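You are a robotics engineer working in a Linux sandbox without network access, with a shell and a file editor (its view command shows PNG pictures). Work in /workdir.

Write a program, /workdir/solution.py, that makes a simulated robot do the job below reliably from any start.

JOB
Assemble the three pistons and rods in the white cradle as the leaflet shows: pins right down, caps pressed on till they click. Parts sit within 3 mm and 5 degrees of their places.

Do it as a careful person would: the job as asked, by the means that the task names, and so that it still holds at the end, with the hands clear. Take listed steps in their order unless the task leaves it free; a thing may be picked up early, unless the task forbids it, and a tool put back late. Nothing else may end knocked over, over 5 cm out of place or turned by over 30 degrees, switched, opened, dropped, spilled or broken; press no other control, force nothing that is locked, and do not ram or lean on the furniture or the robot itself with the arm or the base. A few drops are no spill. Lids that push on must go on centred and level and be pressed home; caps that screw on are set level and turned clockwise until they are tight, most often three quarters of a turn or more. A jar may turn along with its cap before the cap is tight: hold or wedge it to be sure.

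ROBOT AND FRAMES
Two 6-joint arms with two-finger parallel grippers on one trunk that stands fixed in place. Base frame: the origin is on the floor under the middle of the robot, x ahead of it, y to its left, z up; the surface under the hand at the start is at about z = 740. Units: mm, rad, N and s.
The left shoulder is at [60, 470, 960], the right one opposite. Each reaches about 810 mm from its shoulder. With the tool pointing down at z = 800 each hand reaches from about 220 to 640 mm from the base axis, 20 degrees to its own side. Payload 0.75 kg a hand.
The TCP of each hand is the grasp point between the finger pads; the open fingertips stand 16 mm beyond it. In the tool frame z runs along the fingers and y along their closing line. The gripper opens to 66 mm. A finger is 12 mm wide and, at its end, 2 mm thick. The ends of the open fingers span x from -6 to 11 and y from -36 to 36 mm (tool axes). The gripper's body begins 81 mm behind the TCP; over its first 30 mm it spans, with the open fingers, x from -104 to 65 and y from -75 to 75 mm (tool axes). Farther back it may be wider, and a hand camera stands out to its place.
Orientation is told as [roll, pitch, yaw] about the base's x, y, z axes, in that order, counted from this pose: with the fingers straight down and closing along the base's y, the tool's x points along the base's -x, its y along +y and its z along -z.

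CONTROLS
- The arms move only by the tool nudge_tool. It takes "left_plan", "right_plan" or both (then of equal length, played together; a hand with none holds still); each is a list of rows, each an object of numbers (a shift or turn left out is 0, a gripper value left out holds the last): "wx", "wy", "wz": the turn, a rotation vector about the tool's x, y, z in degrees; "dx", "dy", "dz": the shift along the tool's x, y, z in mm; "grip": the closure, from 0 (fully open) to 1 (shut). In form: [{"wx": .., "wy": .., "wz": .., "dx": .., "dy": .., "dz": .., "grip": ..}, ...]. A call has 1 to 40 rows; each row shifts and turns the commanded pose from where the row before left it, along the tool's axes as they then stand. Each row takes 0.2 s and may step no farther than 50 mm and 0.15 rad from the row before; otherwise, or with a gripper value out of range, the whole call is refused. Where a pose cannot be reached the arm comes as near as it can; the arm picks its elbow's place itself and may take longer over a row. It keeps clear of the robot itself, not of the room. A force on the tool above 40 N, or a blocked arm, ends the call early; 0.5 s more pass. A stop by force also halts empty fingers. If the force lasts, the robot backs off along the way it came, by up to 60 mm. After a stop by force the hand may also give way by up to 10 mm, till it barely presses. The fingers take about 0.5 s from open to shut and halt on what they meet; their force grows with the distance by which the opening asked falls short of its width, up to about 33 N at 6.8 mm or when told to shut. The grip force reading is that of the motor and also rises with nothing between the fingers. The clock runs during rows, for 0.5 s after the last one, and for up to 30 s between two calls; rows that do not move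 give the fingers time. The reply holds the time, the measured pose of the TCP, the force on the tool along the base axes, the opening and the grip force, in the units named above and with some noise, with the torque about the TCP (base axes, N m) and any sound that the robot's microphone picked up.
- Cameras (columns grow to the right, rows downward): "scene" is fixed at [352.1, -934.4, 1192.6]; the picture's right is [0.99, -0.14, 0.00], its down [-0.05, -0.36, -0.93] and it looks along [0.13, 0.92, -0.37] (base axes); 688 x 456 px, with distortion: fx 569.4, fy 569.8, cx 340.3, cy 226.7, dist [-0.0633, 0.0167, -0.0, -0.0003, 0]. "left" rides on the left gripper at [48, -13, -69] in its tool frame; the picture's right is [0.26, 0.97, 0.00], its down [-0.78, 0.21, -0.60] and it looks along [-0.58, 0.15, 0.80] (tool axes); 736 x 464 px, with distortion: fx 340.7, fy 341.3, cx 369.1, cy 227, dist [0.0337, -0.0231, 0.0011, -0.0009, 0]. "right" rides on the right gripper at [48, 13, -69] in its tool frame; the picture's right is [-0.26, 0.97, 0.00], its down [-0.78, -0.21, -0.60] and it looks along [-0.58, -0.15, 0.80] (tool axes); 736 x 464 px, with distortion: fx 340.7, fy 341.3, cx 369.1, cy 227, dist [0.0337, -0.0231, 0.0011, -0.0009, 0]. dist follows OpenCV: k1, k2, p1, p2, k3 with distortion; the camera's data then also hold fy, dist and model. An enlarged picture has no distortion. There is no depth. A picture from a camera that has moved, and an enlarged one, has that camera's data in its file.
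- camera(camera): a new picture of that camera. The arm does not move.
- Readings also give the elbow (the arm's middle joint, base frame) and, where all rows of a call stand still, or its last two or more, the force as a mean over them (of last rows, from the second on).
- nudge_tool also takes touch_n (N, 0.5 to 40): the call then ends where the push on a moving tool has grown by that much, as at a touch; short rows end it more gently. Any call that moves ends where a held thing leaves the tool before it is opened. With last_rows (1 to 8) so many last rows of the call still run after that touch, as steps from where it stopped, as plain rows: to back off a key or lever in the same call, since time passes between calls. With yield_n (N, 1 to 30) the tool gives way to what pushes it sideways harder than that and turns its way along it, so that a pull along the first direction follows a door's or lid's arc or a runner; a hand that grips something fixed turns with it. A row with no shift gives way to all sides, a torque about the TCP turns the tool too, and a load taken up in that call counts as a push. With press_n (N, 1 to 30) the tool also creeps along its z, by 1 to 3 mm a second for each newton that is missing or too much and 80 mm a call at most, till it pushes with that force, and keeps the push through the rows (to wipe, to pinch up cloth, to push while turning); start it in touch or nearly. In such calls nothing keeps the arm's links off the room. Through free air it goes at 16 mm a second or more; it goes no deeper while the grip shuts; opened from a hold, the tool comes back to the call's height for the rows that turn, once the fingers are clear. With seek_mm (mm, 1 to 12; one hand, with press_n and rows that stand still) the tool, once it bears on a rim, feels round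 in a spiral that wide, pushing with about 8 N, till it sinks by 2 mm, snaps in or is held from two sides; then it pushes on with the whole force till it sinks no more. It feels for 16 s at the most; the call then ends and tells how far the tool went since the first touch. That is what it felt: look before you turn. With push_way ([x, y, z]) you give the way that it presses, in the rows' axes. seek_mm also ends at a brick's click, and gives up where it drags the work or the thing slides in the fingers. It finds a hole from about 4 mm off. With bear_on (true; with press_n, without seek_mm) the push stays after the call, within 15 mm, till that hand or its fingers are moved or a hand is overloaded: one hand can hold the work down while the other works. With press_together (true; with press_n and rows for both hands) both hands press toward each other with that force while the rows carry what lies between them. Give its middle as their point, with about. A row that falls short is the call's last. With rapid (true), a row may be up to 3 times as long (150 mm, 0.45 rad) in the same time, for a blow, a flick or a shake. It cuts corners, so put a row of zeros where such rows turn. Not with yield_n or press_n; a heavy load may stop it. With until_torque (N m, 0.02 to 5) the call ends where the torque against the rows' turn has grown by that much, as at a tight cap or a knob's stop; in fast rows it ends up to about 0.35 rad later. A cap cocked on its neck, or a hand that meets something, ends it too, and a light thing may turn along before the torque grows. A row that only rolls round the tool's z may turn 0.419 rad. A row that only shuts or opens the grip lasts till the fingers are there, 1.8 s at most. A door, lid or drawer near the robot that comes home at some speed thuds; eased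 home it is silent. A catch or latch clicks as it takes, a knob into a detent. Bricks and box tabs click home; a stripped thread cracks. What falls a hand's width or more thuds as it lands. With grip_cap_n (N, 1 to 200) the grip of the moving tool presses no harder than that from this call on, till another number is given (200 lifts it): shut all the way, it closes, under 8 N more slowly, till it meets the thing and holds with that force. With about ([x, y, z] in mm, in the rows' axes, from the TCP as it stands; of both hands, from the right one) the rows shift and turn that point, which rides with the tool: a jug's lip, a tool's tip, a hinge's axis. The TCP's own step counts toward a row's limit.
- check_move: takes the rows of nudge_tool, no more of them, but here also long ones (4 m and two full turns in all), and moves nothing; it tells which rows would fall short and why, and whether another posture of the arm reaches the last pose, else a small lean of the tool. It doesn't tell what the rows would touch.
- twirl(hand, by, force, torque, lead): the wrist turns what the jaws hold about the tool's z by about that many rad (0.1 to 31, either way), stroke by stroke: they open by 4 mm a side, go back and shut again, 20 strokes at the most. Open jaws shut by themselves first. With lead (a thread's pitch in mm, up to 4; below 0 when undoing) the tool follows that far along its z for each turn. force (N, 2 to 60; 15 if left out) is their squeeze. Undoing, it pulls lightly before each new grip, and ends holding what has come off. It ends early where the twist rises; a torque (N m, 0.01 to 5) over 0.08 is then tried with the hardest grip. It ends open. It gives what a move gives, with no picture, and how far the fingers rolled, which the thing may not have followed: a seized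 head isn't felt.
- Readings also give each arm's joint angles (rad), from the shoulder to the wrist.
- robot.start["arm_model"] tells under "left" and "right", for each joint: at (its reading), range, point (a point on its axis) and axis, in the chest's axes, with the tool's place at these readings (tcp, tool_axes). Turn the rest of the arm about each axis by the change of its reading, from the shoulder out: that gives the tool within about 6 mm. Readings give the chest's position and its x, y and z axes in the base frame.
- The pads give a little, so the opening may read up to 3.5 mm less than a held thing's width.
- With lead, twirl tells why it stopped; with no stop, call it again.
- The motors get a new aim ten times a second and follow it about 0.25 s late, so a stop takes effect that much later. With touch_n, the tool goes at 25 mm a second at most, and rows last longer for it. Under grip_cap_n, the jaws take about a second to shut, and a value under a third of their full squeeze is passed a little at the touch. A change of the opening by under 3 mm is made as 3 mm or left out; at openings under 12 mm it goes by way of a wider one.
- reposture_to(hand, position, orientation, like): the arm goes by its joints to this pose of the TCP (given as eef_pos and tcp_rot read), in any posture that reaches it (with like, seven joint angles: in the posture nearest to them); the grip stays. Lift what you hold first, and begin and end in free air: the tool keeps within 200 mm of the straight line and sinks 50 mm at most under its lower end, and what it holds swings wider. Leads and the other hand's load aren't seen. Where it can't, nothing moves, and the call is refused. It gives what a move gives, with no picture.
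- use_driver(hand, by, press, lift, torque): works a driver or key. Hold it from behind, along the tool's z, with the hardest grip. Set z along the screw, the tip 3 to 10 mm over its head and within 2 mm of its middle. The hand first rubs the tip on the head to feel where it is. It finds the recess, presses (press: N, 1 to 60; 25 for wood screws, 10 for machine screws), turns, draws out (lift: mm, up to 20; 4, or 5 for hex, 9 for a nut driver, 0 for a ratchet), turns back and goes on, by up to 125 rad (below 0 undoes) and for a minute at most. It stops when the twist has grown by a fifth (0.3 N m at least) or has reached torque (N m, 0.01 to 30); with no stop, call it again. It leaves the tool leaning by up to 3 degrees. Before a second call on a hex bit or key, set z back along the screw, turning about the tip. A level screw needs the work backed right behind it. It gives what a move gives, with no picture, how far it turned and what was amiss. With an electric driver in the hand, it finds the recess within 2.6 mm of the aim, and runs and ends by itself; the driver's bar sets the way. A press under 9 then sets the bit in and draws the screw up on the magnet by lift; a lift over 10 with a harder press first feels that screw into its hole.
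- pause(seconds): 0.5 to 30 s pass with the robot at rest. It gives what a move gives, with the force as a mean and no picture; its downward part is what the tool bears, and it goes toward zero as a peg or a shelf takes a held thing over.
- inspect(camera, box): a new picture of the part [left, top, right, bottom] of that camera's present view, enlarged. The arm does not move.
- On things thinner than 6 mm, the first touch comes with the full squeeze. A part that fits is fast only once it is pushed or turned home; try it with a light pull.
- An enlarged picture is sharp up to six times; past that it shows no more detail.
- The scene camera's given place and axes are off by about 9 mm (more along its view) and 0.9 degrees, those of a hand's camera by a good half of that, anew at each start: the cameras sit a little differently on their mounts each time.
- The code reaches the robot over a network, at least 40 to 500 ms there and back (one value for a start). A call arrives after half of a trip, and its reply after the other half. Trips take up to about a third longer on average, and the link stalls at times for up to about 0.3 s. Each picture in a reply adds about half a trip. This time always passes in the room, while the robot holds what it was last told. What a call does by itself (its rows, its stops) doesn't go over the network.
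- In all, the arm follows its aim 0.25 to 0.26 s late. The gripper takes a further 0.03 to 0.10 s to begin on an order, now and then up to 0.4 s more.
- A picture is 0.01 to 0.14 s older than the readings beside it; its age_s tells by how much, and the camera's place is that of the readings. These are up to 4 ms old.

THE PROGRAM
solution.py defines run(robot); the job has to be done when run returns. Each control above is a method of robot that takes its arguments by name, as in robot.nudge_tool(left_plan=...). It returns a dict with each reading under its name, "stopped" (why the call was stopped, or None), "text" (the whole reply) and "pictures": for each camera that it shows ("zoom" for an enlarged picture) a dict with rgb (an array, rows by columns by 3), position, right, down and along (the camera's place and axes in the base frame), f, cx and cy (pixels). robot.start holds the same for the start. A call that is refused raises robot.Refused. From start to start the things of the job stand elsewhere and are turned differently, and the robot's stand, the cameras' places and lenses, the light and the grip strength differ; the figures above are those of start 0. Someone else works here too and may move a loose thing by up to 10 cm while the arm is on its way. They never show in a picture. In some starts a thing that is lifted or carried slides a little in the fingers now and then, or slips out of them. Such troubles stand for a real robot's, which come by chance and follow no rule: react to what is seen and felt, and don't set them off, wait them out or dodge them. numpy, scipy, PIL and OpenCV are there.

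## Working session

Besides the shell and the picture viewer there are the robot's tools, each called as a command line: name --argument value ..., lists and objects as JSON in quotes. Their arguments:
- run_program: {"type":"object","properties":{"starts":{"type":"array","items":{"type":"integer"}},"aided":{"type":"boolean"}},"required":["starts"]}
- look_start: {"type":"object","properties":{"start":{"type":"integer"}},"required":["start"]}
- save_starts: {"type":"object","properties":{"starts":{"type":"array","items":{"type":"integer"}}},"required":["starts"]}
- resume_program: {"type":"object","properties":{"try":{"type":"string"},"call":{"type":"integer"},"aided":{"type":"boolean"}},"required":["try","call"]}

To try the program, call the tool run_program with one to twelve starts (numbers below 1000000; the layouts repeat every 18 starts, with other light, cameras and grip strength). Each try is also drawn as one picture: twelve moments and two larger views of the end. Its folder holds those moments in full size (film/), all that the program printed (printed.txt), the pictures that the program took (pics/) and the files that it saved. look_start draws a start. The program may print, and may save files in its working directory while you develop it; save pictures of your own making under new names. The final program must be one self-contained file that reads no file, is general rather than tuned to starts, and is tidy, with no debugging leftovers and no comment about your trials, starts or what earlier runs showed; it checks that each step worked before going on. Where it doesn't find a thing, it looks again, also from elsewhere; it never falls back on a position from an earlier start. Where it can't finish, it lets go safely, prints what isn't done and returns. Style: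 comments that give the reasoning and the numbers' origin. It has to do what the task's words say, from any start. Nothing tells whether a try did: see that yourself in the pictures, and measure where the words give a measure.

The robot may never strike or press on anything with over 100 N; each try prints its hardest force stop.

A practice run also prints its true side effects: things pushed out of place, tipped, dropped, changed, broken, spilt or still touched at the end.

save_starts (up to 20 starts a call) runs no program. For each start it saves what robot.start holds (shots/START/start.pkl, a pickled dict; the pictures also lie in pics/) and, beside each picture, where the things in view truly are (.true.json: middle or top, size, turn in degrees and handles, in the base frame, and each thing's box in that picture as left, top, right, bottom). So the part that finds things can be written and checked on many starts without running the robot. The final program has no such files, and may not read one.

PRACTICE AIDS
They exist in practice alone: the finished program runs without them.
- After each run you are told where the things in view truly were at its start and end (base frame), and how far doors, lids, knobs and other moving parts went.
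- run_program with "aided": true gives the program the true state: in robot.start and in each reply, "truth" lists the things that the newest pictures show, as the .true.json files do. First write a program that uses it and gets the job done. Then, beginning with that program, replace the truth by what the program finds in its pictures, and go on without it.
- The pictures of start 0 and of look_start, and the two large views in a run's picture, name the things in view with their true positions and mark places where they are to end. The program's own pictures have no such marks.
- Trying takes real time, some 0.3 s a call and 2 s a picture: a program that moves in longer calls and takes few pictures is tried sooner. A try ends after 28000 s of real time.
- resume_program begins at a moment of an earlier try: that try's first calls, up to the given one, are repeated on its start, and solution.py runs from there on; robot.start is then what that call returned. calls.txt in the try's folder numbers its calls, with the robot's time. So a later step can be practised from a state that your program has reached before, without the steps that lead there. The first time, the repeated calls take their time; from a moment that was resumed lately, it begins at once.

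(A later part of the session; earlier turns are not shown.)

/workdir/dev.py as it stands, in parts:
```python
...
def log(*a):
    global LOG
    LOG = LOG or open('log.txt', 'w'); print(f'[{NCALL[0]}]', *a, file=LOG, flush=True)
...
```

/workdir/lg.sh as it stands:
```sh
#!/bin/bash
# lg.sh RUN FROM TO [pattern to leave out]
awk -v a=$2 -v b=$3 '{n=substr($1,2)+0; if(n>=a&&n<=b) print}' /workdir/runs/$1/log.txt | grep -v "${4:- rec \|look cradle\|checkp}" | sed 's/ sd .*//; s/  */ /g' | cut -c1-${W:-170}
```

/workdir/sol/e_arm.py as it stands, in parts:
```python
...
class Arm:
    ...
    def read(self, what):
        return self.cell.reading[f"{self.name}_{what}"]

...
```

run_program --starts '[11,20,21,22,23,25,27,28,30,31,33,35]'

```text
start 11: the program ran to its end; ended at 1216 s after 957 calls; force stops 1, the hardest at 40 N; side effects: none; picture: runs/035_start11/film.png
truly, at the start (base frame, mm): piston middle [627.0, 345.0, 779.0], turned -90.0 degrees; connecting rod middle [674.0, -246.0, 748.0], turned -80.0 degrees; gudgeon pin middle [492.0, 285.0, 763.0], turned -90.0 degrees; piston middle [626.0, 255.0, 779.0], turned -90.0 degrees; connecting rod middle [595.0, -347.0, 748.0], turned -87.0 degrees; gudgeon pin middle [492.0, 237.0, 763.0], turned -90.0 degrees; piston middle [625.0, 165.0, 779.0], turned -90.0 degrees; connecting rod middle [583.0, -432.0, 748.0], turned -87.0 degrees; gudgeon pin middle [491.0, 189.0, 763.0], turned -90.0 degrees; big-end cap middle [411.0, -244.0, 748.0], turned -78.0 degrees; big-end cap middle [418.0, -360.0, 748.0], turned -67.0 degrees; big-end cap middle [468.0, -465.0, 748.0], turned -71.0 degrees
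truly, at the end (base frame, mm): piston middle [644.0, -135.0, 779.0], turned -90.0 degrees; connecting rod middle [584.0, 45.0, 778.0], turned -91.0 degrees; gudgeon pin middle [640.0, -43.0, 780.0], turned 147.0 degrees; piston middle [645.0, 44.0, 779.0], turned -91.0 degrees; connecting rod middle [582.0, -134.0, 778.0], turned -91.0 degrees; gudgeon pin middle [640.0, -135.0, 780.0], turned 145.0 degrees; piston middle [644.0, -44.0, 779.0], turned -90.0 degrees; connecting rod middle [583.0, -44.0, 778.0], turned -89.0 degrees; gudgeon pin middle [641.0, 44.0, 780.0], turned 154.0 degrees; big-end cap middle [525.0, 47.0, 779.0], turned -91.0 degrees; big-end cap middle [523.0, -134.0, 779.0], turned -91.0 degrees; big-end cap middle [524.0, -44.0, 779.0], turned -89.0 degrees
DONE
[957] 1722 66 ['421 the left arm was stopped: stopped in row 15 (left hand): the', '777 the right arm was stopped: stopped in row 1 (right hand): th', '868 the fingers did not close on the cap as they should']

start 20: the program ran to its end; ended at 579 s after 457 calls; force stops 0; side effects: none; picture: runs/035_start20/film.png
truly, at the start (base frame, mm): piston middle [604.0, 352.0, 779.0], turned -88.0 degrees; connecting rod middle [605.0, -254.0, 748.0], turned -88.0 degrees; gudgeon pin middle [472.0, 286.0, 763.0], turned -88.0 degrees; piston middle [607.0, 262.0, 779.0], turned -88.0 degrees; connecting rod middle [659.0, -334.0, 748.0], turned -79.0 degrees; gudgeon pin middle [473.0, 238.0, 763.0], turned -88.0 degrees; piston middle [610.0, 172.0, 779.0], turned -88.0 degrees; connecting rod middle [696.0, -438.0, 748.0], turned -106.0 degrees; gudgeon pin middle [475.0, 190.0, 763.0], turned -88.0 degrees; big-end cap middle [430.0, -273.0, 748.0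], turned -82.0 degrees; big-end cap middle [375.0, -311.0, 748.0], turned -72.0 degrees; big-end cap middle [546.0, -431.0, 748.0], turned -92.0 degrees
truly, at the end (base frame, mm): piston middle [640.0, -126.0, 779.0], turned -88.0 degrees; connecting rod middle [571.0, 51.0, 778.0], turned -89.0 degrees; gudgeon pin middle [472.0, 286.0, 763.0], turned -88.0 degrees; piston middle [635.0, 53.0, 779.0], turned -88.0 degrees; connecting rod middle [659.0, -334.0, 748.0], turned -79.0 degrees; gudgeon pin middle [473.0, 238.0, 763.0], turned -88.0 degrees; piston middle [638.0, -36.0, 779.0], turned -88.0 degrees; connecting rod middle [578.0, -128.0, 778.0], turned -88.0 degrees; gudgeon pin middle [475.0, 190.0, 763.0], turned -88.0 degrees; big-end cap middle [430.0, -273.0, 748.0], turned -82.0 degrees; big-end cap middle [375.0, -311.0, 748.0], turned -72.0 degrees; big-end cap middle [546.0, -431.0, 748.0], turned -92.0 degrees
FAILED the rod for lane 0 could not be put in its place
[457] 760 24 []

start 21: the program ran to its end; ended at 1010 s after 826 calls; force stops 4, the hardest at 40 N; side effects: none; picture: runs/035_start21/film.png
truly, at the start (base frame, mm): piston middle [580.0, 373.0, 779.0], turned -86.0 degrees; connecting rod middle [625.0, -225.0, 748.0], turned -91.0 degrees; gudgeon pin middle [452.0, 301.0, 763.0], turned -86.0 degrees; piston middle [587.0, 283.0, 779.0], turned -86.0 degrees; connecting rod middle [678.0, -309.0, 748.0], turned -85.0 degrees; gudgeon pin middle [455.0, 253.0, 763.0], turned -86.0 degrees; piston middle [594.0, 193.0, 779.0], turned -86.0 degrees; connecting rod middle [671.0, -435.0, 748.0], turned -83.0 degrees; gudgeon pin middle [459.0, 205.0, 763.0], turned -86.0 degrees;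 big-end cap middle [474.0, -212.0, 748.0], turned -97.0 degrees; big-end cap middle [411.0, -297.0, 748.0], turned -93.0 degrees; big-end cap middle [531.0, -323.0, 748.0], turned -67.0 degrees
truly, at the end (base frame, mm): piston middle [638.0, -103.0, 779.0], turned -86.0 degrees; connecting rod middle [563.0, 70.0, 779.0], turned -86.0 degrees; gudgeon pin middle [627.0, -13.0, 780.0], turned 174.0 degrees; piston middle [625.0, 74.0, 779.0], turned -86.0 degrees; connecting rod middle [577.0, -108.0, 778.0], turned -85.0 degrees; gudgeon pin middle [635.0, -103.0, 780.0], turned -74.0 degrees; piston middle [631.0, -13.0, 779.0], turned -86.0 degrees; connecting rod middle [570.0, -19.0, 778.0], turned -85.0 degrees; gudgeon pin middle [621.0, 74.0, 780.0], turned -119.0 degrees; big-end cap middle [505.0, 66.0, 779.0], turned -86.0 degrees; big-end cap middle [519.0, -114.0, 779.0], turned -85.0 degrees; big-end cap middle [511.0, -24.0, 779.0], turned -85.0 degrees
DONE
[826] 1466 57 ['620 the left arm was stopped: stopped in row 1 (left hand): the ', '704 the right arm was stopped: stopped in row 1 (right hand): th', '733 the right arm was stopped: stopped in row 1 (right hand): th', '800 the right arm was stopped: stopped in row 1 (right hand): th']

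start 22: the program ran to its end; ended at 1209 s after 805 calls; force stops 1, the hardest at 40 N; side effects: none; picture: runs/035_start22/film.png
truly, at the start (base frame, mm): piston middle [594.0, 374.0, 779.0], turned -85.0 degrees; connecting rod middle [689.0, -226.0, 748.0], turned -84.0 degrees; gudgeon pin middle [465.0, 301.0, 763.0], turned -85.0 degrees; piston middle [601.0, 284.0, 779.0], turned -85.0 degrees; connecting rod middle [634.0, -316.0, 748.0], turned -90.0 degrees; gudgeon pin middle [469.0, 253.0, 763.0], turned -85.0 degrees; piston middle [609.0, 194.0, 779.0], turned -85.0 degrees; connecting rod middle [665.0, -447.0, 748.0], turned -89.0 degrees; gudgeon pin middle [473.0, 205.0, 763.0], turned -85.0 degrees; big-end cap middle [400.0, -168.0, 748.0], turned -108.0 degrees; big-end cap middle [515.0, -319.0, 748.0], turned -51.0 degrees; big-end cap middle [459.0, -318.0, 748.0], turned -83.0 degrees
truly, at the end (base frame, mm): piston middle [654.0, -103.0, 779.0], turned -86.0 degrees; connecting rod middle [578.0, 71.0, 778.0], turned -86.0 degrees; gudgeon pin middle [642.0, -13.0, 780.0], turned -152.0 degrees; piston middle [639.0, 76.0, 779.0], turned -85.0 degrees; connecting rod middle [592.0, -103.0, 780.0], turned -91.0 degrees; gudgeon pin middle [650.0, -104.0, 780.0], turned -79.0 degrees; piston middle [646.0, -12.0, 779.0], turned -85.0 degrees; connecting rod middle [585.0, -18.0, 778.0], turned -85.0 degrees; gudgeon pin middle [635.0, 75.0, 780.0], turned -142.0 degrees; big-end cap middle [519.0, 67.0, 779.0], turned -86.0 degrees; big-end cap middle [529.0, -102.0, 780.0], turned -94.0 degrees; big-end cap middle [459.0, -318.0, 748.0], turned -83.0 degrees
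solution.py:1185: UserWarning: Gimbal lock detected. Setting third angle to zero since it is not possible to uniquely determine all angles.
  NOTE('recognise', fit, part, place, merit)
FAILED the cap for lane -1 could not be put in its place
[805] 1705 55 ['615 the cap did not go on the studs', '655 the left arm was stopped: stopped in row 1 (left hand): the ', '742 the right arm was stopped: stopped in row 1 (right hand): th', '777 no hand can take the cap where it lies', '780 no hand can take the cap where it lies', '783 no hand can take the cap where it lies', '786 no hand can take the cap where it lies', '789 no hand can take the cap where it lies', '792 no hand can take the cap where it lies', '795 no hand can take the cap where it lies', '798 no hand can take the cap where it lies', '801 no hand can take the cap where it lies', '804 no hand can take the cap where it lies']

start 23: the program ran to its end; ended at 1300 s after 879 calls; force stops 2, the hardest at 40 N; side effects: none; picture: runs/035_start23/film.png
truly, at the start (base frame, mm): piston middle [596.0, 361.0, 779.0], turned -88.0 degrees; connecting rod middle [596.0, -248.0, 748.0], turned -83.0 degrees; gudgeon pin middle [464.0, 294.0, 763.0], turned -88.0 degrees; piston middle [599.0, 271.0, 779.0], turned -88.0 degrees; connecting rod middle [643.0, -334.0, 748.0], turned -85.0 degrees; gudgeon pin middle [466.0, 246.0, 763.0], turned -88.0 degrees; piston middle [603.0, 182.0, 779.0], turned -88.0 degrees; connecting rod middle [664.0, -430.0, 748.0], turned -81.0 degrees; gudgeon pin middle [468.0, 198.0, 763.0], turned -88.0 degrees; big-end cap middle [392.0, -117.0, 748.0], turned -100.0 degrees; big-end cap middle [524.0, -364.0, 748.0], turned -89.0 degrees; big-end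 cap middle [393.0, -335.0, 748.0], turned -73.0 degrees
truly, at the end (base frame, mm): piston middle [635.0, -116.0, 779.0], turned -88.0 degrees; connecting rod middle [567.0, 60.0, 778.0], turned -89.0 degrees; gudgeon pin middle [628.0, -26.0, 780.0], turned 171.0 degrees; piston middle [628.0, 62.0, 779.0], turned -88.0 degrees; connecting rod middle [574.0, -120.0, 778.0], turned -87.0 degrees; gudgeon pin middle [632.0, -117.0, 780.0], turned 148.0 degrees; piston middle [632.0, -26.0, 779.0], turned -88.0 degrees; connecting rod middle [571.0, -29.0, 778.0], turned -87.0 degrees; gudgeon pin middle [624.0, 61.0, 780.0], turned 12.0 degrees; big-end cap middle [508.0, 58.0, 779.0], turned -89.0 degrees; big-end cap middle [512.0, -32.0, 779.0], turned -87.0 degrees; big-end cap middle [515.0, -123.0, 779.0], turned -87.0 degrees
DONE
[879] 1782 44 ['272 the rod is not where it was', '713 the right arm was stopped: stopped in row 1 (right hand): th', '843 the right arm was stopped: stopped in row 1 (right hand): th']

start 25: the program ran to its end; ended at 1095 s after 750 calls; force stops 0; side effects: none; picture: runs/035_start25/film.png
truly, at the start (base frame, mm): piston middle [579.0, 385.0, 779.0], turned -86.0 degrees; connecting rod middle [602.0, -220.0, 748.0], turned -83.0 degrees; gudgeon pin middle [451.0, 313.0, 763.0], turned -86.0 degrees; piston middle [586.0, 295.0, 779.0], turned -86.0 degrees; connecting rod middle [606.0, -307.0, 748.0], turned -77.0 degrees; gudgeon pin middle [454.0, 265.0, 763.0], turned -86.0 degrees; piston middle [593.0, 206.0, 779.0], turned -86.0 degrees; connecting rod middle [602.0, -438.0, 748.0], turned -112.0 degrees; gudgeon pin middle [458.0, 218.0, 763.0], turned -86.0 degrees; big-end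 cap middle [373.0, -192.0, 748.0], turned -90.0 degrees; big-end cap middle [485.0, -303.0, 748.0], turned -95.0 degrees; big-end cap middle [407.0, -377.0, 748.0], turned -48.0 degrees
truly, at the end (base frame, mm): piston middle [635.0, -93.0, 779.0], turned -87.0 degrees; connecting rod middle [562.0, 84.0, 778.0], turned -86.0 degrees; gudgeon pin middle [451.0, 313.0, 763.0], turned -86.0 degrees; piston middle [623.0, 88.0, 779.0], turned -87.0 degrees; connecting rod middle [576.0, -110.0, 780.0], turned -74.0 degrees; gudgeon pin middle [454.0, 265.0, 763.0], turned -86.0 degrees; piston middle [629.0, -3.0, 779.0], turned -86.0 degrees; connecting rod middle [602.0, -438.0, 748.0], turned -112.0 degrees; gudgeon pin middle [458.0, 218.0, 763.0], turned -86.0 degrees; big-end cap middle [373.0, -192.0, 748.0], turned -90.0 degrees; big-end cap middle [485.0, -303.0, 748.0], turned -95.0 degrees; big-end cap middle [407.0, -377.0, 748.0], turned -48.0 degrees
FAILED the rod for lane -1 could not be put in its place
[750] 1545 45 ['321 the rod does not lie on its lane as it should', '404 the right arm was stopped: stopped in row 5 (right hand): th']

start 27: the program ran to its end; ended at 1367 s after 866 calls; force stops 0; side effects: none; picture: runs/035_start27/film.png
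truly, at the start (base frame, mm): piston middle [566.0, 402.0, 779.0], turned -84.0 degrees; connecting rod middle [662.0, -183.0, 748.0], turned -69.0 degrees; gudgeon pin middle [440.0, 325.0, 763.0], turned -84.0 degrees; piston middle [576.0, 312.0, 779.0], turned -84.0 degrees; connecting rod middle [655.0, -287.0, 748.0], turned -82.0 degrees; gudgeon pin middle [445.0, 277.0, 763.0], turned -84.0 degrees; piston middle [586.0, 223.0, 779.0], turned -84.0 degrees; connecting rod middle [619.0, -420.0, 748.0], turned -85.0 degrees; gudgeon pin middle [451.0, 230.0, 763.0], turned -84.0 degrees; big-end cap middle [543.0, -232.0, 748.0], turned -85.0 degrees; big-end cap middle [414.0, -194.0, 748.0], turned -111.0 degrees; big-end cap middle [466.0, -374.0, 748.0], turned -117.0 degrees
truly, at the end (base frame, mm): piston middle [641.0, -72.0, 779.0], turned -83.0 degrees; connecting rod middle [560.0, 99.0, 778.0], turned -84.0 degrees; gudgeon pin middle [627.0, 16.0, 780.0], turned 17.0 degrees; piston middle [621.0, 106.0, 779.0], turned -84.0 degrees; connecting rod middle [580.0, -79.0, 778.0], turned -83.0 degrees; gudgeon pin middle [637.0, -72.0, 780.0], turned 176.0 degrees; piston middle [630.0, 16.0, 779.0], turned -83.0 degrees; connecting rod middle [569.0, 10.0, 778.0], turned -84.0 degrees; gudgeon pin middle [617.0, 105.0, 780.0], turned 17.0 degrees; big-end cap middle [521.0, -86.0, 779.0], turned -83.0 degrees; big-end cap middle [501.0, 92.0, 779.0], turned -84.0 degrees; big-end cap middle [511.0, 4.0, 779.0], turned -84.0 degrees
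DONE
[866] 1801 67 ['792 the fingers did not close on the cap as they should', '798 the cap is not where it was']

start 28: the program ran to its end; ended at 952 s after 948 calls; force stops 0; side effects: none; picture: runs/035_start28/film.png
truly, at the start (base frame, mm): piston middle [578.0, 402.0, 779.0], turned -84.0 degrees; connecting rod middle [607.0, -187.0, 748.0], turned -84.0 degrees; gudgeon pin middle [451.0, 328.0, 763.0], turned -84.0 degrees; piston middle [587.0, 313.0, 779.0], turned -84.0 degrees; connecting rod middle [676.0, -263.0, 748.0], turned -75.0 degrees; gudgeon pin middle [455.0, 280.0, 763.0], turned -84.0 degrees; piston middle [595.0, 223.0, 779.0], turned -84.0 degrees; connecting rod middle [633.0, -403.0, 748.0], turned -120.0 degrees; gudgeon pin middle [460.0, 232.0, 763.0], turned -84.0 degrees; big-end cap middle [394.0, -94.0, 748.0], turned -74.0 degrees; big-end cap middle [437.0, -275.0, 748.0], turned -59.0 degrees; big-end cap middle [501.0, -288.0, 748.0], turned -55.0 degrees
truly, at the end (base frame, mm): piston middle [644.0, -73.0, 779.0], turned -86.0 degrees; connecting rod middle [566.0, 100.0, 778.0], turned -85.0 degrees; gudgeon pin middle [451.0, 328.0, 763.0], turned -84.0 degrees; piston middle [628.0, 105.0, 779.0], turned -85.0 degrees; connecting rod middle [583.0, -85.0, 780.0], turned -78.0 degrees; gudgeon pin middle [455.0, 280.0, 763.0], turned -84.0 degrees; piston middle [636.0, 15.0, 779.0], turned -84.0 degrees; connecting rod middle [633.0, -403.0, 748.0], turned -120.0 degrees; gudgeon pin middle [460.0, 232.0, 763.0], turned -84.0 degrees; big-end cap middle [394.0, -94.0, 748.0], turned -74.0 degrees; big-end cap middle [437.0, -275.0, 748.0], turned -59.0 degrees; big-end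 cap middle [501.0, -288.0, 748.0], turned -55.0 degrees
FAILED the rod for lane -1 could not be put in its place
[948] 1494 70 ['788 the right arm was stopped: stopped in row 1 (right hand): th']

start 30: the program ran to its end; ended at 327 s after 133 calls; force stops 0; side effects: none; picture: runs/035_start30/film.png
truly, at the start (base frame, mm): piston middle [585.0, 408.0, 779.0], turned -85.0 degrees; connecting rod middle [662.0, -161.0, 748.0], turned -82.0 degrees; gudgeon pin middle [457.0, 334.0, 763.0], turned -85.0 degrees; piston middle [592.0, 318.0, 779.0], turned -85.0 degrees; connecting rod middle [684.0, -266.0, 748.0], turned -108.0 degrees; gudgeon pin middle [461.0, 287.0, 763.0], turned -85.0 degrees; piston middle [600.0, 228.0, 779.0], turned -85.0 degrees; connecting rod middle [645.0, -391.0, 748.0], turned -105.0 degrees; gudgeon pin middle [465.0, 239.0, 763.0], turned -85.0 degrees; big-end cap middle [553.0, -199.0, 748.0], turned -68.0 degrees; big-end cap middle [474.0, -304.0, 748.0], turned -76.0 degrees; big-end cap middle [523.0, -299.0, 748.0], turned -91.0 degrees
truly, at the end (base frame, mm): piston middle [585.0, 408.0, 779.0], turned -85.0 degrees; connecting rod middle [662.0, -161.0, 748.0], turned -82.0 degrees; gudgeon pin middle [457.0, 334.0, 763.0], turned -85.0 degrees; piston middle [592.0, 318.0, 779.0], turned -85.0 degrees; connecting rod middle [684.0, -266.0, 748.0], turned -108.0 degrees; gudgeon pin middle [461.0, 287.0, 763.0], turned -85.0 degrees; piston middle [479.0, 4.0, 796.0], turned -86.0 degrees; connecting rod middle [645.0, -391.0, 748.0], turned -105.0 degrees; gudgeon pin middle [465.0, 239.0, 763.0], turned -85.0 degrees; big-end cap middle [553.0, -199.0, 748.0], turned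 -68.0 degrees; big-end cap middle [474.0, -304.0, 748.0], turned -76.0 degrees; big-end cap middle [523.0, -299.0, 748.0], turned -91.0 degrees
FAILED the piston for lane 0 could not be put in its place
[133] 428 82 ['92 no hand can take the piston where it lies', '96 no hand can take the piston where it lies', '100 no hand can take the piston where it lies', '104 no hand can take the piston where it lies', '108 no hand can take the piston where it lies', '112 no hand can take the piston where it lies', '116 no hand can take the piston where it lies', '120 no hand can take the piston where it lies', '124 no hand can take the piston where it lies', '128 no hand can take the piston where it lies', '132 no hand can take the piston where it lies']

start 31: the program ran to its end; ended at 656 s after 415 calls; force stops 0; side effects: none; picture: runs/035_start31/film.png
truly, at the start (base frame, mm): piston middle [612.0, 366.0, 779.0], turned -89.0 degrees; connecting rod middle [597.0, -230.0, 748.0], turned -85.0 degrees; gudgeon pin middle [479.0, 301.0, 763.0], turned -89.0 degrees; piston middle [614.0, 276.0, 779.0], turned -89.0 degrees; connecting rod middle [676.0, -323.0, 748.0], turned -86.0 degrees; gudgeon pin middle [481.0, 253.0, 763.0], turned -89.0 degrees; piston middle [616.0, 186.0, 779.0], turned -89.0 degrees; connecting rod middle [614.0, -449.0, 748.0], turned -99.0 degrees; gudgeon pin middle [482.0, 205.0, 763.0], turned -89.0 degrees; big-end cap middle [381.0, -124.0, 748.0], turned -127.0 degrees; big-end cap middle [488.0, -273.0, 748.0], turned -97.0 degrees; big-end cap middle [543.0, -319.0, 748.0], turned -93.0 degrees
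truly, at the end (base frame, mm): piston middle [612.0, 366.0, 779.0], turned -89.0 degrees; connecting rod middle [597.0, -230.0, 748.0], turned -85.0 degrees; gudgeon pin middle [479.0, 301.0, 763.0], turned -89.0 degrees; piston middle [636.0, 53.0, 792.0], turned -94.0 degrees; connecting rod middle [676.0, -323.0, 748.0], turned -86.0 degrees; gudgeon pin middle [481.0, 253.0, 763.0], turned -89.0 degrees; piston middle [641.0, -24.0, 779.0], turned -87.0 degrees; connecting rod middle [614.0, -449.0, 748.0], turned -99.0 degrees; gudgeon pin middle [482.0, 205.0, 763.0], turned -89.0 degrees; big-end cap middle [381.0, -124.0, 748.0], turned -127.0 degrees; big-end cap middle [488.0, -273.0, 748.0], turned -97.0 degrees; big-end cap middle [543.0, -319.0, 748.0], turned -93.0 degrees
FAILED the piston for lane 1 could not be put in its place
[415] 858 61 ['83 the piston needs another grasp', '92 the piston sits too badly in the fingers', '164 the piston needs another grasp', '247 the piston needs another grasp', '343 the piston sits too badly in the fingers', '361 the piston is not where it was']

start 33: the program crashed; ended at 1189 s after 857 calls; force stops 1, the hardest at 40 N; side effects: pr rod is still touched; pr cap is still touched; picture: runs/035_start33/film.png
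truly, at the start (base frame, mm): piston middle [585.0, 372.0, 779.0], turned -87.0 degrees; connecting rod middle [609.0, -229.0, 748.0], turned -96.0 degrees; gudgeon pin middle [454.0, 303.0, 763.0], turned -87.0 degrees; piston middle [590.0, 282.0, 779.0], turned -87.0 degrees; connecting rod middle [593.0, -315.0, 748.0], turned -87.0 degrees; gudgeon pin middle [457.0, 255.0, 763.0], turned -87.0 degrees; piston middle [595.0, 192.0, 779.0], turned -87.0 degrees; connecting rod middle [629.0, -399.0, 748.0], turned -89.0 degrees; gudgeon pin middle [460.0, 207.0, 763.0], turned -87.0 degrees; big-end cap middle [495.0, -245.0, 748.0], turned -89.0 degrees; big-end cap middle [415.0, -222.0, 748.0], turned -101.0 degrees; big-end cap middle [429.0, -345.0, 748.0], turned -93.0 degrees
truly, at the end (base frame, mm): piston middle [632.0, -105.0, 779.0], turned -87.0 degrees; connecting rod middle [561.0, 70.0, 778.0], turned -87.0 degrees; gudgeon pin middle [256.0, -4.0, 801.0], turned -91.0 degrees; piston middle [622.0, 73.0, 779.0], turned -87.0 degrees; connecting rod middle [571.0, -109.0, 779.0], turned -86.0 degrees; gudgeon pin middle [628.0, -105.0, 780.0], turned 154.0 degrees; piston middle [255.0, -4.0, 797.0], turned -115.0 degrees; connecting rod middle [271.0, 9.0, 856.0], turned -114.0 degrees; gudgeon pin middle [619.0, 73.0, 780.0], turned 9.0 degrees; big-end cap middle [512.0, -114.0, 779.0], turned -86.0 degrees; big-end cap middle [502.0, 67.0, 779.0], turned -87.0 degrees; big-end cap middle [287.0, 22.0, 914.0], turned -114.0 degrees
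FAILED the cap for lane 0 could not be put in its place
Traceback (most recent call last):
  File "solution.py", line 1801, in run
    job.free_hands()
    ~~~~~~~~~~~~~~^^
  File "solution.py", line 1458, in free_hands
    self.travel(arm, shift(z=30) @ at @ inv(arm.hold))
    ~~~~~~~~~~~^^^^^^^^^^^^^^^^^^^^^^^^^^^^^^^^^^^^^^^
  File "solution.py", line 959, in travel
    self.cross(arm, goal)
    ~~~~~~~~~~^^^^^^^^^^^
  File "solution.py", line 948, in cross
    arm.follow(min(ways, key=lambda w: w[0])[1], 25 if arm.load else 36)
    ~~~~~~~~~~^^^^^^^^^^^^^^^^^^^^^^^^^^^^^^^^^^^^^^^^^^^^^^^^^^^^^^^^^^
  File "solution.py", line 739, in follow
    self.send(aims)
    ~~~~~~~~~^^^^^^
  File "solution.py", line 701, in send
    raise Trouble(f"the {self.name} arm was stopped: {stopped}")
<run_path>.Trouble: the right arm was stopped: out of reach

start 35: the program ran to its end; ended at 421 s after 282 calls; force stops 0; side effects: none; picture: runs/035_start35/film.png
truly, at the start (base frame, mm): piston middle [608.0, 349.0, 779.0], turned -90.0 degrees; connecting rod middle [641.0, -240.0, 748.0], turned -71.0 degrees; gudgeon pin middle [474.0, 287.0, 763.0], turned -90.0 degrees; piston middle [608.0, 259.0, 779.0], turned -90.0 degrees; connecting rod middle [594.0, -349.0, 748.0], turned -84.0 degrees; gudgeon pin middle [474.0, 239.0, 763.0], turned -90.0 degrees; piston middle [608.0, 169.0, 779.0], turned -90.0 degrees; connecting rod middle [693.0, -456.0, 748.0], turned -79.0 degrees; gudgeon pin middle [474.0, 191.0, 763.0], turned -90.0 degrees; big-end cap middle [388.0, -219.0, 748.0], turned -63.0 degrees; big-end cap middle [462.0, -297.0, 748.0], turned -117.0 degrees; big-end cap middle [387.0, -372.0, 748.0], turned -81.0 degrees
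truly, at the end (base frame, mm): piston middle [628.0, 49.0, 779.0], turned -90.0 degrees; connecting rod middle [641.0, -240.0, 748.0], turned -71.0 degrees; gudgeon pin middle [474.0, 287.0, 763.0], turned -90.0 degrees; piston middle [744.0, 185.0, 768.0], turned -4.0 degrees; connecting rod middle [594.0, -349.0, 748.0], turned -84.0 degrees; gudgeon pin middle [474.0, 239.0, 763.0], turned -90.0 degrees; piston middle [629.0, -40.0, 779.0], turned -90.0 degrees; connecting rod middle [693.0, -456.0, 748.0], turned -79.0 degrees; gudgeon pin middle [474.0, 191.0, 763.0], turned -90.0 degrees; big-end cap middle [388.0, -219.0, 748.0], turned -63.0 degrees; big-end cap middle [462.0, -297.0, 748.0], turned -117.0 degrees; big-end cap middle [387.0, -372.0, 748.0], turned -81.0 degrees
FAILED the piston for lane -1 could not be put in its place
[282] 557 43 ['129 the left arm was stopped: stopped in row 8 (left hand): the ']
```

```bash
cd /workdir; grep -n "plan rod -1\|TROUBLE" runs/035_start2[58]/log.txt | cut -c1-210; W=140 ./lg.sh 035_start25 290 323 | sed 's/look pist.*//' | grep -v '^\[[0-9]*\] $'
```

```text
runs/035_start25/log.txt:234:[270] plan rod -1 1.01 right x 42 z -2 lean 15 roll  0 [-82.2 -90.8  36.4] [0. 0. 0.]
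runs/035_start25/log.txt:306:[321] TROUBLE the rod does not lie on its lane as it should
runs/035_start25/log.txt:310:[325] plan rod -1 1.02 right x 42 z  2 lean165 roll  0 [-82.2 -90.8  36.4] [0. 0. 0.]
runs/035_start25/log.txt:458:[393] plan rod -1 1.02 right x 42 z  2 lean165 roll  0 [-82.  -90.7  36.4] [0. 0. 0.]
runs/035_start25/log.txt:470:[404] TROUBLE the right arm was stopped: stopped in row 5 (right hand): the held thing left the tool; the commanded pose is now the measured one
runs/035_start25/log.txt:484:[408] plan rod -1 0.93 right x 42 z -2 lean 15 roll  0 [-82.  -90.7  36.4] [0. 0. 0.]
runs/035_start25/log.txt:548:[449] plan rod -1 1.01 right x 42 z -2 lean 20 roll  0 [-81.6 -89.7  36.4] [0. 0. 0.]
runs/035_start25/log.txt:665:[507] plan rod -1 1.01 right x 42 z -2 lean 20 roll  0 [-81.7 -91.2  36.4] [0. 0. 0.]
runs/035_start25/log.txt:731:[568] plan rod -1 1.01 right x 42 z -2 lean 20 roll  0 [-81.8 -91.   36.4] [0. 0. 0.]
runs/035_start25/log.txt:766:[602] plan rod -1 1.01 right x 42 z -2 lean 20 roll  0 [-81.7 -91.   36.4] [0. 0. 0.]
runs/035_start25/log.txt:797:[632] plan rod -1 1.01 right x 42 z -2 lean 20 roll  0 [-81.8 -91.   36.4] [0. 0. 0.]
runs/035_start25/log.txt:825:[658] plan rod -1 1.01 right x 42 z -2 lean 20 roll  0 [-81.9 -91.   36.4] [0. 0. 0.]
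runs/035_start25/log.txt:858:[690] plan rod -1 1.01 right x 42 z -2 lean 20 roll  0 [-82.  -91.2  36.4] [0. 0. 0.]
runs/035_start25/log.txt:891:[722] plan rod -1 1.01 right x 42 z -2 lean 20 roll  0 [-82.  -91.   36.4] [0. 0. 0.]
runs/035_start28/log.txt:283:[287] plan rod -1 0.99 right x 42 z -2 lean 25 roll  0 [-83.4 -89.9  36.4] [0. 0. 0.]
runs/035_start28/log.txt:319:[324] plan rod -1 1.0 right x 42 z  2 lean155 roll  0 [-83.5 -90.1  36.4] [0. 0. 0.]
runs/035_start28/log.txt:416:[399] plan rod -1 1.0 right x 42 z  2 lean155 roll  0 [-83.2 -90.6  36.4] [0. 0. 0.]
runs/035_start28/log.txt:502:[456] plan rod -1 1.0 right x 42 z  2 lean155 roll  0 [-83.4 -89.8  36.4] [0. 0. 0.]
runs/035_start28/log.txt:600:[513] plan rod -1 1.0 right x 42 z  2 lean155 roll  0 [-83.3 -89.9  36.4] [0. 0. 0.]
runs/035_start28/log.txt:699:[571] plan rod -1 1.0 right x 42 z  2 lean155 roll  0 [-82.6 -90.5  36.4] [0. 0. 0.]
runs/035_start28/log.txt:776:[634] plan rod -1 1.0 right x 42 z  2 lean155 roll  0 [-82.7 -90.9  36.4] [0. 0. 0.]
runs/035_start28/log.txt:869:[696] plan rod -1 1.0 right x 42 z  2 lean155 roll  0 [-83.4 -91.   36.4] [0. 0. 0.]
runs/035_start28/log.txt:981:[750] plan rod -1 1.0 right x 42 z  2 lean155 roll  0 [-82.8 -90.9  36.4] [0. 0. 0.]
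runs/035_start28/log.txt:1041:[788] TROUBLE the right arm was stopped: stopped in row 1 (right hand): the arm was blocked; the commanded pose is now the measured one
runs/035_start28/log.txt:1045:[792] plan rod -1 1.0 right x 42 z  2 lean160 roll  0 [-83.4 -90.   36.4] [0. 0. 0.]
runs/035_start28/log.txt:1159:[847] plan rod -1 1.0 right x 42 z  2 lean160 roll  0 [-83.3 -90.   36.4] [0. 0. 0.]
runs/035_start28/log.txt:1243:[881] plan rod -1 1.0 right x 42 z  2 lean160 roll  0 [-83.3 -89.6  36.4] [0. 0. 0.]
[290] creep [ 3.08 -2.58 0. ] [ 16.41 -12.2 0.63] [ 0.95 -3.91 0.63] [ -7.91 -11.17 -22.57 -0.92 -2.26 -6.01]
[291] creep [ 2.88 -2.88 0. ] [ 13.98 -10.48 0.33] [ 1.39 -5.06 0.33] [-10.1 -7.82 -28.2 0.88 0.24 -9.46]
[292] creep [ 2.9 -2.85 0. ] [10.75 -8.71 0.29] [ 1.06 -6.14 0.29] [-10.56 -7.7 -28. -1.85 0.74 -6.48]
[293] creep [ 2.68 -3.16 0. ] [ 7.84 -6.8 0.48] [ 0.83 -7.38 0.48] [-12.47 -7.57 -28.98 -1.23 2.54 -8.76]
[294] creep [ 2.64 -3.22 0. ] [ 5.09 -5.24 0.24] [ 0.73 -9.04 0.24] [-14.3 -6.93 -29.16 -2.72 1.94 -7.72]
[295] creep [ 2.49 -3.44 0. ] [ 1.94 -3.19 0.32] [ 0.06 -10.43 0.32] [-16.15 -9.79 -23.62 -3.22 -0.48 -8.73]
[296] creep [ 1.36 -2.23 0. ] [ 0.23 -1.87 0.21] [ -0.29 -11.35 0.21] [-17.44 -11.23 -20.31 -3.2 -2.38 -8.66]
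[297] creep [ 0. -1.31 0. ] [-0.6 -1.77 0.2 ] [ -1.12 -12.55 0.2 ] [-18.82 -13.51 -15.93 -4.37 -2.52 -8.11]
[298] creep [-0. -1.24 0. ] [-0.88 -1.65 0.1 ] [ -1.4 -13.67 0.1 ] [-20.53 -14.85 -12.92 -4.3 -4.31 -8.5 ]
[299] creep [-0. -1.15 0. ] [-1. -1.63 0.09] [ -1.52 -14.81 0.09] [-21.83 -14.38 -13.83 -5.68 -2.95 -9.15]
[300] creep [-0. -1.14 0. ] [-1.11 -1.46 -0.02] [ -1.63 -15.78 -0.02] [-23.15 -14.28 -13.68 -5.81 -3.07 -8.38]
[301] creep [-0. -1.02 -0. ] [-1.56 -1.15 -0.11] [ -2.08 -16.49 -0.11] [-24.12 -13.69 -14.9 -5.91 0.14 -9.41]
[302] creep [-0. -0.81 -0. ] [-1.61 -1.23 -0.11] [ -2.13 -17.38 -0.11] [-25.64 -14.12 -14.05 -5.12 -0.78 -9.23]
[304] look rod share 0.81 shown 602 [ 519.7 -105.9 779.9] [ 0.1 -0.1 4.9] moved [ 0.15 0.47 0.25 0.02 -0.21 -0.27]
[305] creep [ 2.48 -3.14 0. ] [ 2.45 -3.87 -0.45] [ 0.32 -1.17 -0.45] [-26.3 -11.4 -17.51 -7.81 -0.67 -8.73]
[306] creep [ 2.11 -3.43 -0. ] [ 0.42 -2.51 -1.07] [ 0.4 -3.25 -1.07] [-29.27 -8.97 -20.19 -7.3 -0.69 -9.97]
[307] creep [ 0.3 -1.76 -0.75] [-0.58 -1.7 -1.19] [-0.3 -4.19 -1.93] [-30.24 -11.1 -13.01 -9.02 -4.88 -10.18]
[308] creep [-0. -1.19 -0.83] [-0.66 -1.65 -1.29] [-0.38 -5.33 -2.87] [-32.17 -10.62 -10.78 -8.73 -7.91 -11.66]
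[309] creep [-0. -1.15 -0.9 ] [-1.71 -1.24 -1.38] [-1.44 -6.08 -3.86] [-32.53 -7.95 -13.47 -10.19 -2.04 -9.48]
[310] creep [-0. -0.87 -0.96] [-1.79 -1.19 -1.38] [-1.52 -6.89 -4.82] [-33.91 -7.32 -11.42 -10.06 -4.93 -10.37]
[311] creep [-0. -0.83 -0.96] [-2.98 -0.69 -1.46] [-2.71 -7.23 -5.87] [-34.63 -9.59 -3.85 -9.35 -7.24 -10.51]
[312] creep [-2.09 -0.49 -1.02] [-3.27 -0.98 -0.87] [-5.09 -8. -6.29] [-34.6 -18.06 14.04 -13.32 -12.17 -5.06]
[313] creep [-2.29 -0.69 -0. ] [-3.23 -1.28 -0.92] [-7.34 -8.99 -6.35] [-35.75 -20.29 17.3 -13.88 -4.41 -3.72]
[313] rod [ 1.83 2.83 2.46 1.12 -1.02 1.97]
[314] creep [-3.84 0. 0. ] [-8.75 2.39 -0.35] [-2.78 -0.45 -0.35] [-35.53 -21.01 18.02 -16.65 8.24 -1.88]
[315] creep [-3.88 0. -0. ] [-4.91 1.03 -0.94] [-2.81 -1.82 -0.94] [-37.53 -17.64 12.99 -17.85 11.91 -1.23]
[316] creep [-3.95 0. -0. ] [-2.01 -0.18 -1.43] [-3.86 -3.03 -1.43] [-39.23 -20.97 21.19 -19.66 7.83 1.11]
[317] creep [-1.41 -0. -0. ] [ 2.78 10.58 -0.66] [-0.48 7.73 -0.66] [-26.47 -16.24 9.91 -8.48 4.37 0.44]
[318] creep [ 1.94 7.4 -0. ] [ 4.36 10.74 -0.72] [ 3.04 15.3 -0.72] [ -7.28 -4.43 -12.56 -5.28 10.4 12.11]
[319] creep [ 3.05 7.52 -0. ] [ 4.08 10.57 -0.43] [ 5.82 22.64 -0.43] [ 2.16 -2.33 -16.31 -1.73 1.17 10.43]
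[321] look rod share 0.41 shown 581 [ 522.5 -118.7 780.3] [ 0.1 -0.2 5. ] moved [ 0.62 -0.21 0.1 -0. -0.11 0.85]
[321] look rod share 0.15 shown 695 [ 527.6 -119. 778.6] [ 0.9 -11.7 -5.9] moved [ 5.69 -0.87 -1.56 -0.22 -11.67 -9.88]
[321] look rod share 0.26 shown 682 [ 526.9 -119.8 776.7] [-11.6 -12.5 -4.6] moved [ 4.92 -1.64 -3.43 -12.53 -11.5 -9.91]
[321] look rod share 0.13 shown 842 [ 528.6 -133.8 779.7] [ -3. -10.7 4. ] moved [ 5.62 -15.77 -0.41 -3.09 -10.62 -0.4 ]
[321] look rod share 0.13 shown 828 [ 530.4 -114.5 780.8] [11.6 -9.9 -8.1] moved [ 8.77 3.4 0.61 10.41 -11.03 -11.16]
[321] look rod share 0.12 shown 866 [ 529.9 -135.4 779.9] [-11.3 -11.9 5.9] moved [ 6.76 -17.4 -0.25 -11.14 -11.94 0.58]
[321] look rod share 0.11 shown 589 [ 529. -114.7 764.9] [ 3.8 -22.7 -8.8] moved [ 7.31 3.24 -15.28 1.1 -22.98 -12.01]
[321] TROUBLE the rod does not lie on its lane as it should
```

```bash
cd /workdir && cat > rods.py <<'E'
import glob,re,sys
for f in sorted(glob.glob('runs/%s_*/log.txt'%sys.argv[1])):
    L=open(f).read().split('\n'); on=False; out=''; last=''; n=0
    for l in L:
        l=re.sub(r' +',' ',l)
        if '] plan ' in l:
            if out and ' R[' in out: print(out[:330]); n+=1
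            on=' plan rod' in l and n<4; out=f.split('start')[1][:2]+' '+' '.join(l.split()[i] for i in (0,3,5))+' '+l.split('lean')[1][:3] if on else ''
        elif on:
            if ' creep ' in l: last=re.findall(r'\[([^\]]*)\]',l)[3]
            r=lambda s:' '.join('%.1f'%float(x) for x in s.split())
            if ' lowered ' in l: out+=' L['+r(re.findall(r'\[([^\]]*)\]',l)[1])+']'
            if '] rod [' in l: out+=' R['+r(re.findall(r'\[([^\]]*)\]',l)[1])+'] a['+r(last)+']'
            if ' sits ' in l: out+=' S['+r(re.findall(r'\[([^\]]*)\]',l)[1])+']'; on=False
E
python3 rods.py 035
```

```text
11 [269] 1 left  30 L[1.9 -0.8 1.1 -0.1 0.1 -0.2] R[-0.5 0.5 1.2 0.2 -0.3 -0.5] a[2.7 1.6 -0.2] S[0.9 0.7 0.9 0.2 -0.4 -0.3]
11 [309] -1 right  15 L[0.5 -0.6 0.9 0.1 -0.0 0.1] R[0.1 0.4 0.2 0.2 -0.2 0.7] a[0.1 -0.3 0.0] S[-0.5 0.7 -0.1 0.0 -0.1 0.4]
11 [366] 0 right 150 L[-0.1 -0.2 -1.0 0.4 0.1 -0.5] R[-0.6 0.6 -0.2 0.1 0.1 0.9] a[-1.0 -0.9 0.1] S[0.7 0.3 0.3 -0.0 -0.2 1.1]
20 [291] 1 left  25 L[0.4 -0.6 0.5 0.4 0.0 0.1] R[0.0 -0.6 0.0 0.1 0.0 -0.4] a[-0.3 -0.3 0.1] S[1.4 -1.1 0.5 0.1 -0.2 -0.4]
20 [328] 1 left 150 R[0.6 -1.1 0.5 0.3 0.2 -0.1] a[2.1 10.8 -0.1] R[-0.8 -1.1 0.1 -0.1 0.3 -1.6] a[3.0 18.7 0.1] S[-0.9 -1.2 0.5 -0.1 -0.2 -1.4]
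21 [232] 1 left  25 L[-0.2 0.6 0.8 -0.1 0.1 0.2] R[-0.1 -0.8 0.6 0.2 -0.4 -0.1] a[-1.3 1.1 0.2] S[-0.0 -0.6 0.5 0.1 -0.2 -0.4]
21 [268] -1 right  20 L[-0.1 -0.1 0.7 -0.0 -0.3 0.2] R[-0.3 -0.1 0.5 -0.2 -0.3 0.0] a[0.3 0.7 0.2] S[-0.6 -0.5 0.5 0.0 -0.3 -0.3]
21 [305] 0 right  30 L[2.4 0.2 0.9 0.3 -0.3 -0.2] R[-0.2 0.8 0.7 0.1 -0.4 0.5] a[-1.7 -2.3 0.1] S[-0.8 1.0 0.2 -0.1 -0.1 0.7]
22 [222] 1 left  25 L[0.4 0.4 -0.1 -0.0 -0.1 -0.0] R[-0.2 -1.1 0.8 -0.2 -0.1 -1.4] a[-1.6 4.3 -0.2] S[0.9 -0.9 0.6 0.1 -0.2 -1.5]
22 [268] -1 right  20 L[0.2 -0.7 1.1 -0.1 -0.0 -0.2] R[-0.1 -0.7 0.5 -0.2 -0.3 -0.2] a[0.8 0.9 0.1] S[-0.5 -0.3 0.6 -0.0 -0.3 -0.2]
22 [327] 0 right 145 L[-0.0 -0.5 -2.0 0.3 0.2 -0.3] R[0.5 -0.2 0.5 0.2 -0.3 -0.1] a[-0.6 -1.5 0.1] S[0.5 0.0 0.6 0.1 -0.3 0.5]
23 [291] 1 left  20 L[0.1 0.8 0.7 0.0 0.1 0.1] R[-0.7 -0.5 1.0 -0.1 -0.5 -0.7] a[-0.6 1.4 -0.1] S[-0.6 0.1 0.7 0.0 -0.4 -0.6]
23 [328] -1 right  15 L[-0.5 0.4 0.4 -0.0 0.2 0.0] R[-0.6 0.1 0.7 0.1 -0.2 0.0] a[0.2 0.3 -0.1] S[-0.7 0.6 0.2 -0.0 -0.1 0.0]
23 [363] 0 right  25 L[0.6 -0.7 1.3 -0.3 0.1 -0.1] R[0.4 1.1 2.1 1.2 -1.8 1.2] a[-8.2 -3.2 -8.3] S[0.5 1.2 0.6 -0.1 -0.3 1.2]
25 [227] 1 left  20 L[0.4 -1.0 0.9 -0.5 -0.2 0.0] R[-0.3 0.3 1.3 -0.0 -0.7 -0.2] a[0.8 0.0 0.1] S[1.0 -0.2 0.5 0.1 -0.2 -0.4]
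25 [270] -1 right  15 L[0.6 0.1 1.2 -0.2 0.2 0.0] R[1.8 2.8 2.5 1.1 -1.0 2.0] a[-7.3 -9.0 -6.3] S[-5.7 -9.3 1.7 -3.4 0.2 2.5]
25 [325] -1 right 165 R[-1.5 2.8 4.2 -2.1 -1.2 2.4] a[-0.8 -21.8 0.1] R[-0.4 4.2 3.5 -1.8 -0.6 3.1] a[1.3 -21.1 0.3] R[2.6 0.1 3.5 -1.9 -0.7 3.1] a[2.7 -10.2 0.6] S[2.3 -0.9 6.4 -1.7 -2.5 2.2]
25 [408] -1 right  15 R[-10.1 3.8 -0.1 0.3 0.3 7.5] a[3.9 -22.0 -0.1] R[-0.1 0.1 -0.2 -0.4 -0.1 6.9] a[0.2 19.2 0.5] S[-1.4 -1.9 0.8 -3.1 0.0 5.9]
27 [234] 1 left 150 L[1.4 0.6 -1.1 -0.5 0.5 0.3] R[-0.3 -0.3 1.6 0.1 -0.4 -0.8] a[0.2 -0.0 -0.5] S[0.4 -0.1 0.5 -0.1 -0.3 0.1]
27 [279] -1 right  20 L[2.3 1.3 1.2 0.6 -0.6 0.2] R[0.5 0.9 0.5 0.0 -0.3 0.2] a[-1.9 -0.9 -0.1] S[0.8 0.3 0.3 -0.0 -0.1 -0.1]
27 [341] 0 right 140 L[1.1 -0.9 -1.3 0.5 0.3 -0.3] R[0.1 0.2 0.9 0.2 -0.5 0.1] a[-0.6 1.4 0.1] S[0.8 0.7 0.3 0.0 -0.1 -0.0]
28 [239] 1 left 150 L[1.6 0.4 -2.3 -0.0 0.5 0.0] R[0.1 0.2 4.7 -2.1 -1.5 -1.0] a[0.0 -0.7 -0.1] S[-0.4 -0.2 0.2 -0.0 -0.1 -1.1]
28 [287] -1 right  25 L[1.7 1.2 1.4 0.8 -0.8 0.1] R[-0.6 -0.2 1.4 -0.1 -0.5 0.2] a[0.2 0.5 -0.1] S[0.4 1.8 0.7 -0.1 -0.3 1.2]
28 [324] -1 right 155 R[1.5 1.7 2.2 0.4 -0.3 2.2] a[0.7 -8.8 -8.4] R[-3.5 3.5 0.1 1.7 1.2 1.3] a[3.2 13.6 2.6] R[1.2 4.4 0.5 1.0 0.0 3.6] a[-4.0 -23.1 -0.5] S[1.6 5.0 -0.4 0.2 0.1 2.6]
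28 [399] -1 right 155 R[1.9 5.3 3.1 1.4 -1.1 4.4] a[-7.8 -21.3 -11.0] R[4.4 -10.9 4.4 1.8 -1.1 3.3] a[8.8 21.2 0.7] R[-4.0 6.2 -0.1 2.3 0.5 3.9] a[5.0 -25.8 2.5] S[-2.3 5.3 0.5 -0.0 -0.3 2.8]
33 [240] 1 left  15 L[0.6 0.4 1.3 0.3 0.5 0.2] R[-0.5 -1.0 0.5 0.2 0.1 0.1] a[-0.5 4.6 -0.4] S[-0.1 -0.2 -0.0 0.1 0.0 0.0]
33 [284] -1 right  15 L[1.1 1.0 0.7 0.2 -0.2 0.1] R[0.1 0.2 0.6 0.0 -0.2 0.3] a[-0.0 -1.0 0.0] S[-0.5 -0.4 0.3 -0.1 -0.2 0.0]
33 [342] 0 right 145 L[1.8 -0.7 -2.0 0.5 0.6 -0.3] R[-0.1 -0.4 -0.0 0.2 -0.0 1.0] a[0.7 1.1 0.1] S[1.0 0.2 0.6 -0.1 -0.3 1.0]
```

```bash
cd /workdir && cat > caps.py <<'E'
import glob,re,sys
for f in sorted(glob.glob('runs/%s_*/log.txt'%sys.argv[1])):
    L=open(f).read().split('\n')+['[0] plan x']; on=False; out=''; last=''; n=0; pr=''
    for l in L:
        l=re.sub(r' +',' ',l); B=re.findall(r'\[([^\]]*)\]',l); r=lambda s,f='%.1f':' '.join(f%float(x) for x in s.split())
        if '] plan ' in l:
            if out and ' C[' in out: print(out[:400]); n+=1
            on=' plan cap' in l and n<5; out=f.split('start')[1][:2]+' '+' '.join(l.split()[i] for i in (0,3,5))+' '+l.split('lean')[1][:3] if on else ''
        elif on:
            if ' creep ' in l: last=B[3]
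            if '] press ' in l: pr=' P%s gone[%s] F[%s] %s'%(l.split()[2],r(B[1]),r(B[2],'%.0f'),'snap'*('snap' in l))
            elif pr and 'TEXT' not in l: out+=pr; pr=''
            if '] cap [' in l: out+=' C['+r(' '.join(B[1].split()[i] for i in (0,1,2,5)))+']'
            if 'TEXT' in l and 'snap' in l: out+=' SNAP'
            if 'TROUBLE' in l: out+=' T:'+l.split('hand): ')[-1][:28]
            if ' sits ' in l: out+=' S['+r(B[1])+']'; on=False
E
python3 caps.py 035
```

```text
Traceback (most recent call last):
  File "/workdir/caps.py", line 11, in <module>
    if '] press ' in l: pr=' P%s gone[%s] F[%s] %s'%(l.split()[2],r(B[1]),r(B[2],'%.0f'),'snap'*('snap' in l))
                                                                          ~^^^^^^^^^^^^^
  File "/workdir/caps.py", line 5, in <lambda>
    l=re.sub(r' +',' ',l); B=re.findall(r'\[([^\]]*)\]',l); r=lambda s,f='%.1f':' '.join(f%float(x) for x in s.split())
                                                                                ~~~~~~~~^^^^^^^^^^^^^^^^^^^^^^^^^^^^^^^
  File "/workdir/caps.py", line 5, in <genexpr>
    l=re.sub(r' +',' ',l); B=re.findall(r'\[([^\]]*)\]',l); r=lambda s,f='%.1f':' '.join(f%float(x) for x in s.split())
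                                                                                           ~~~~~^^^
ValueError: could not convert string to float: '-2.8,'
```

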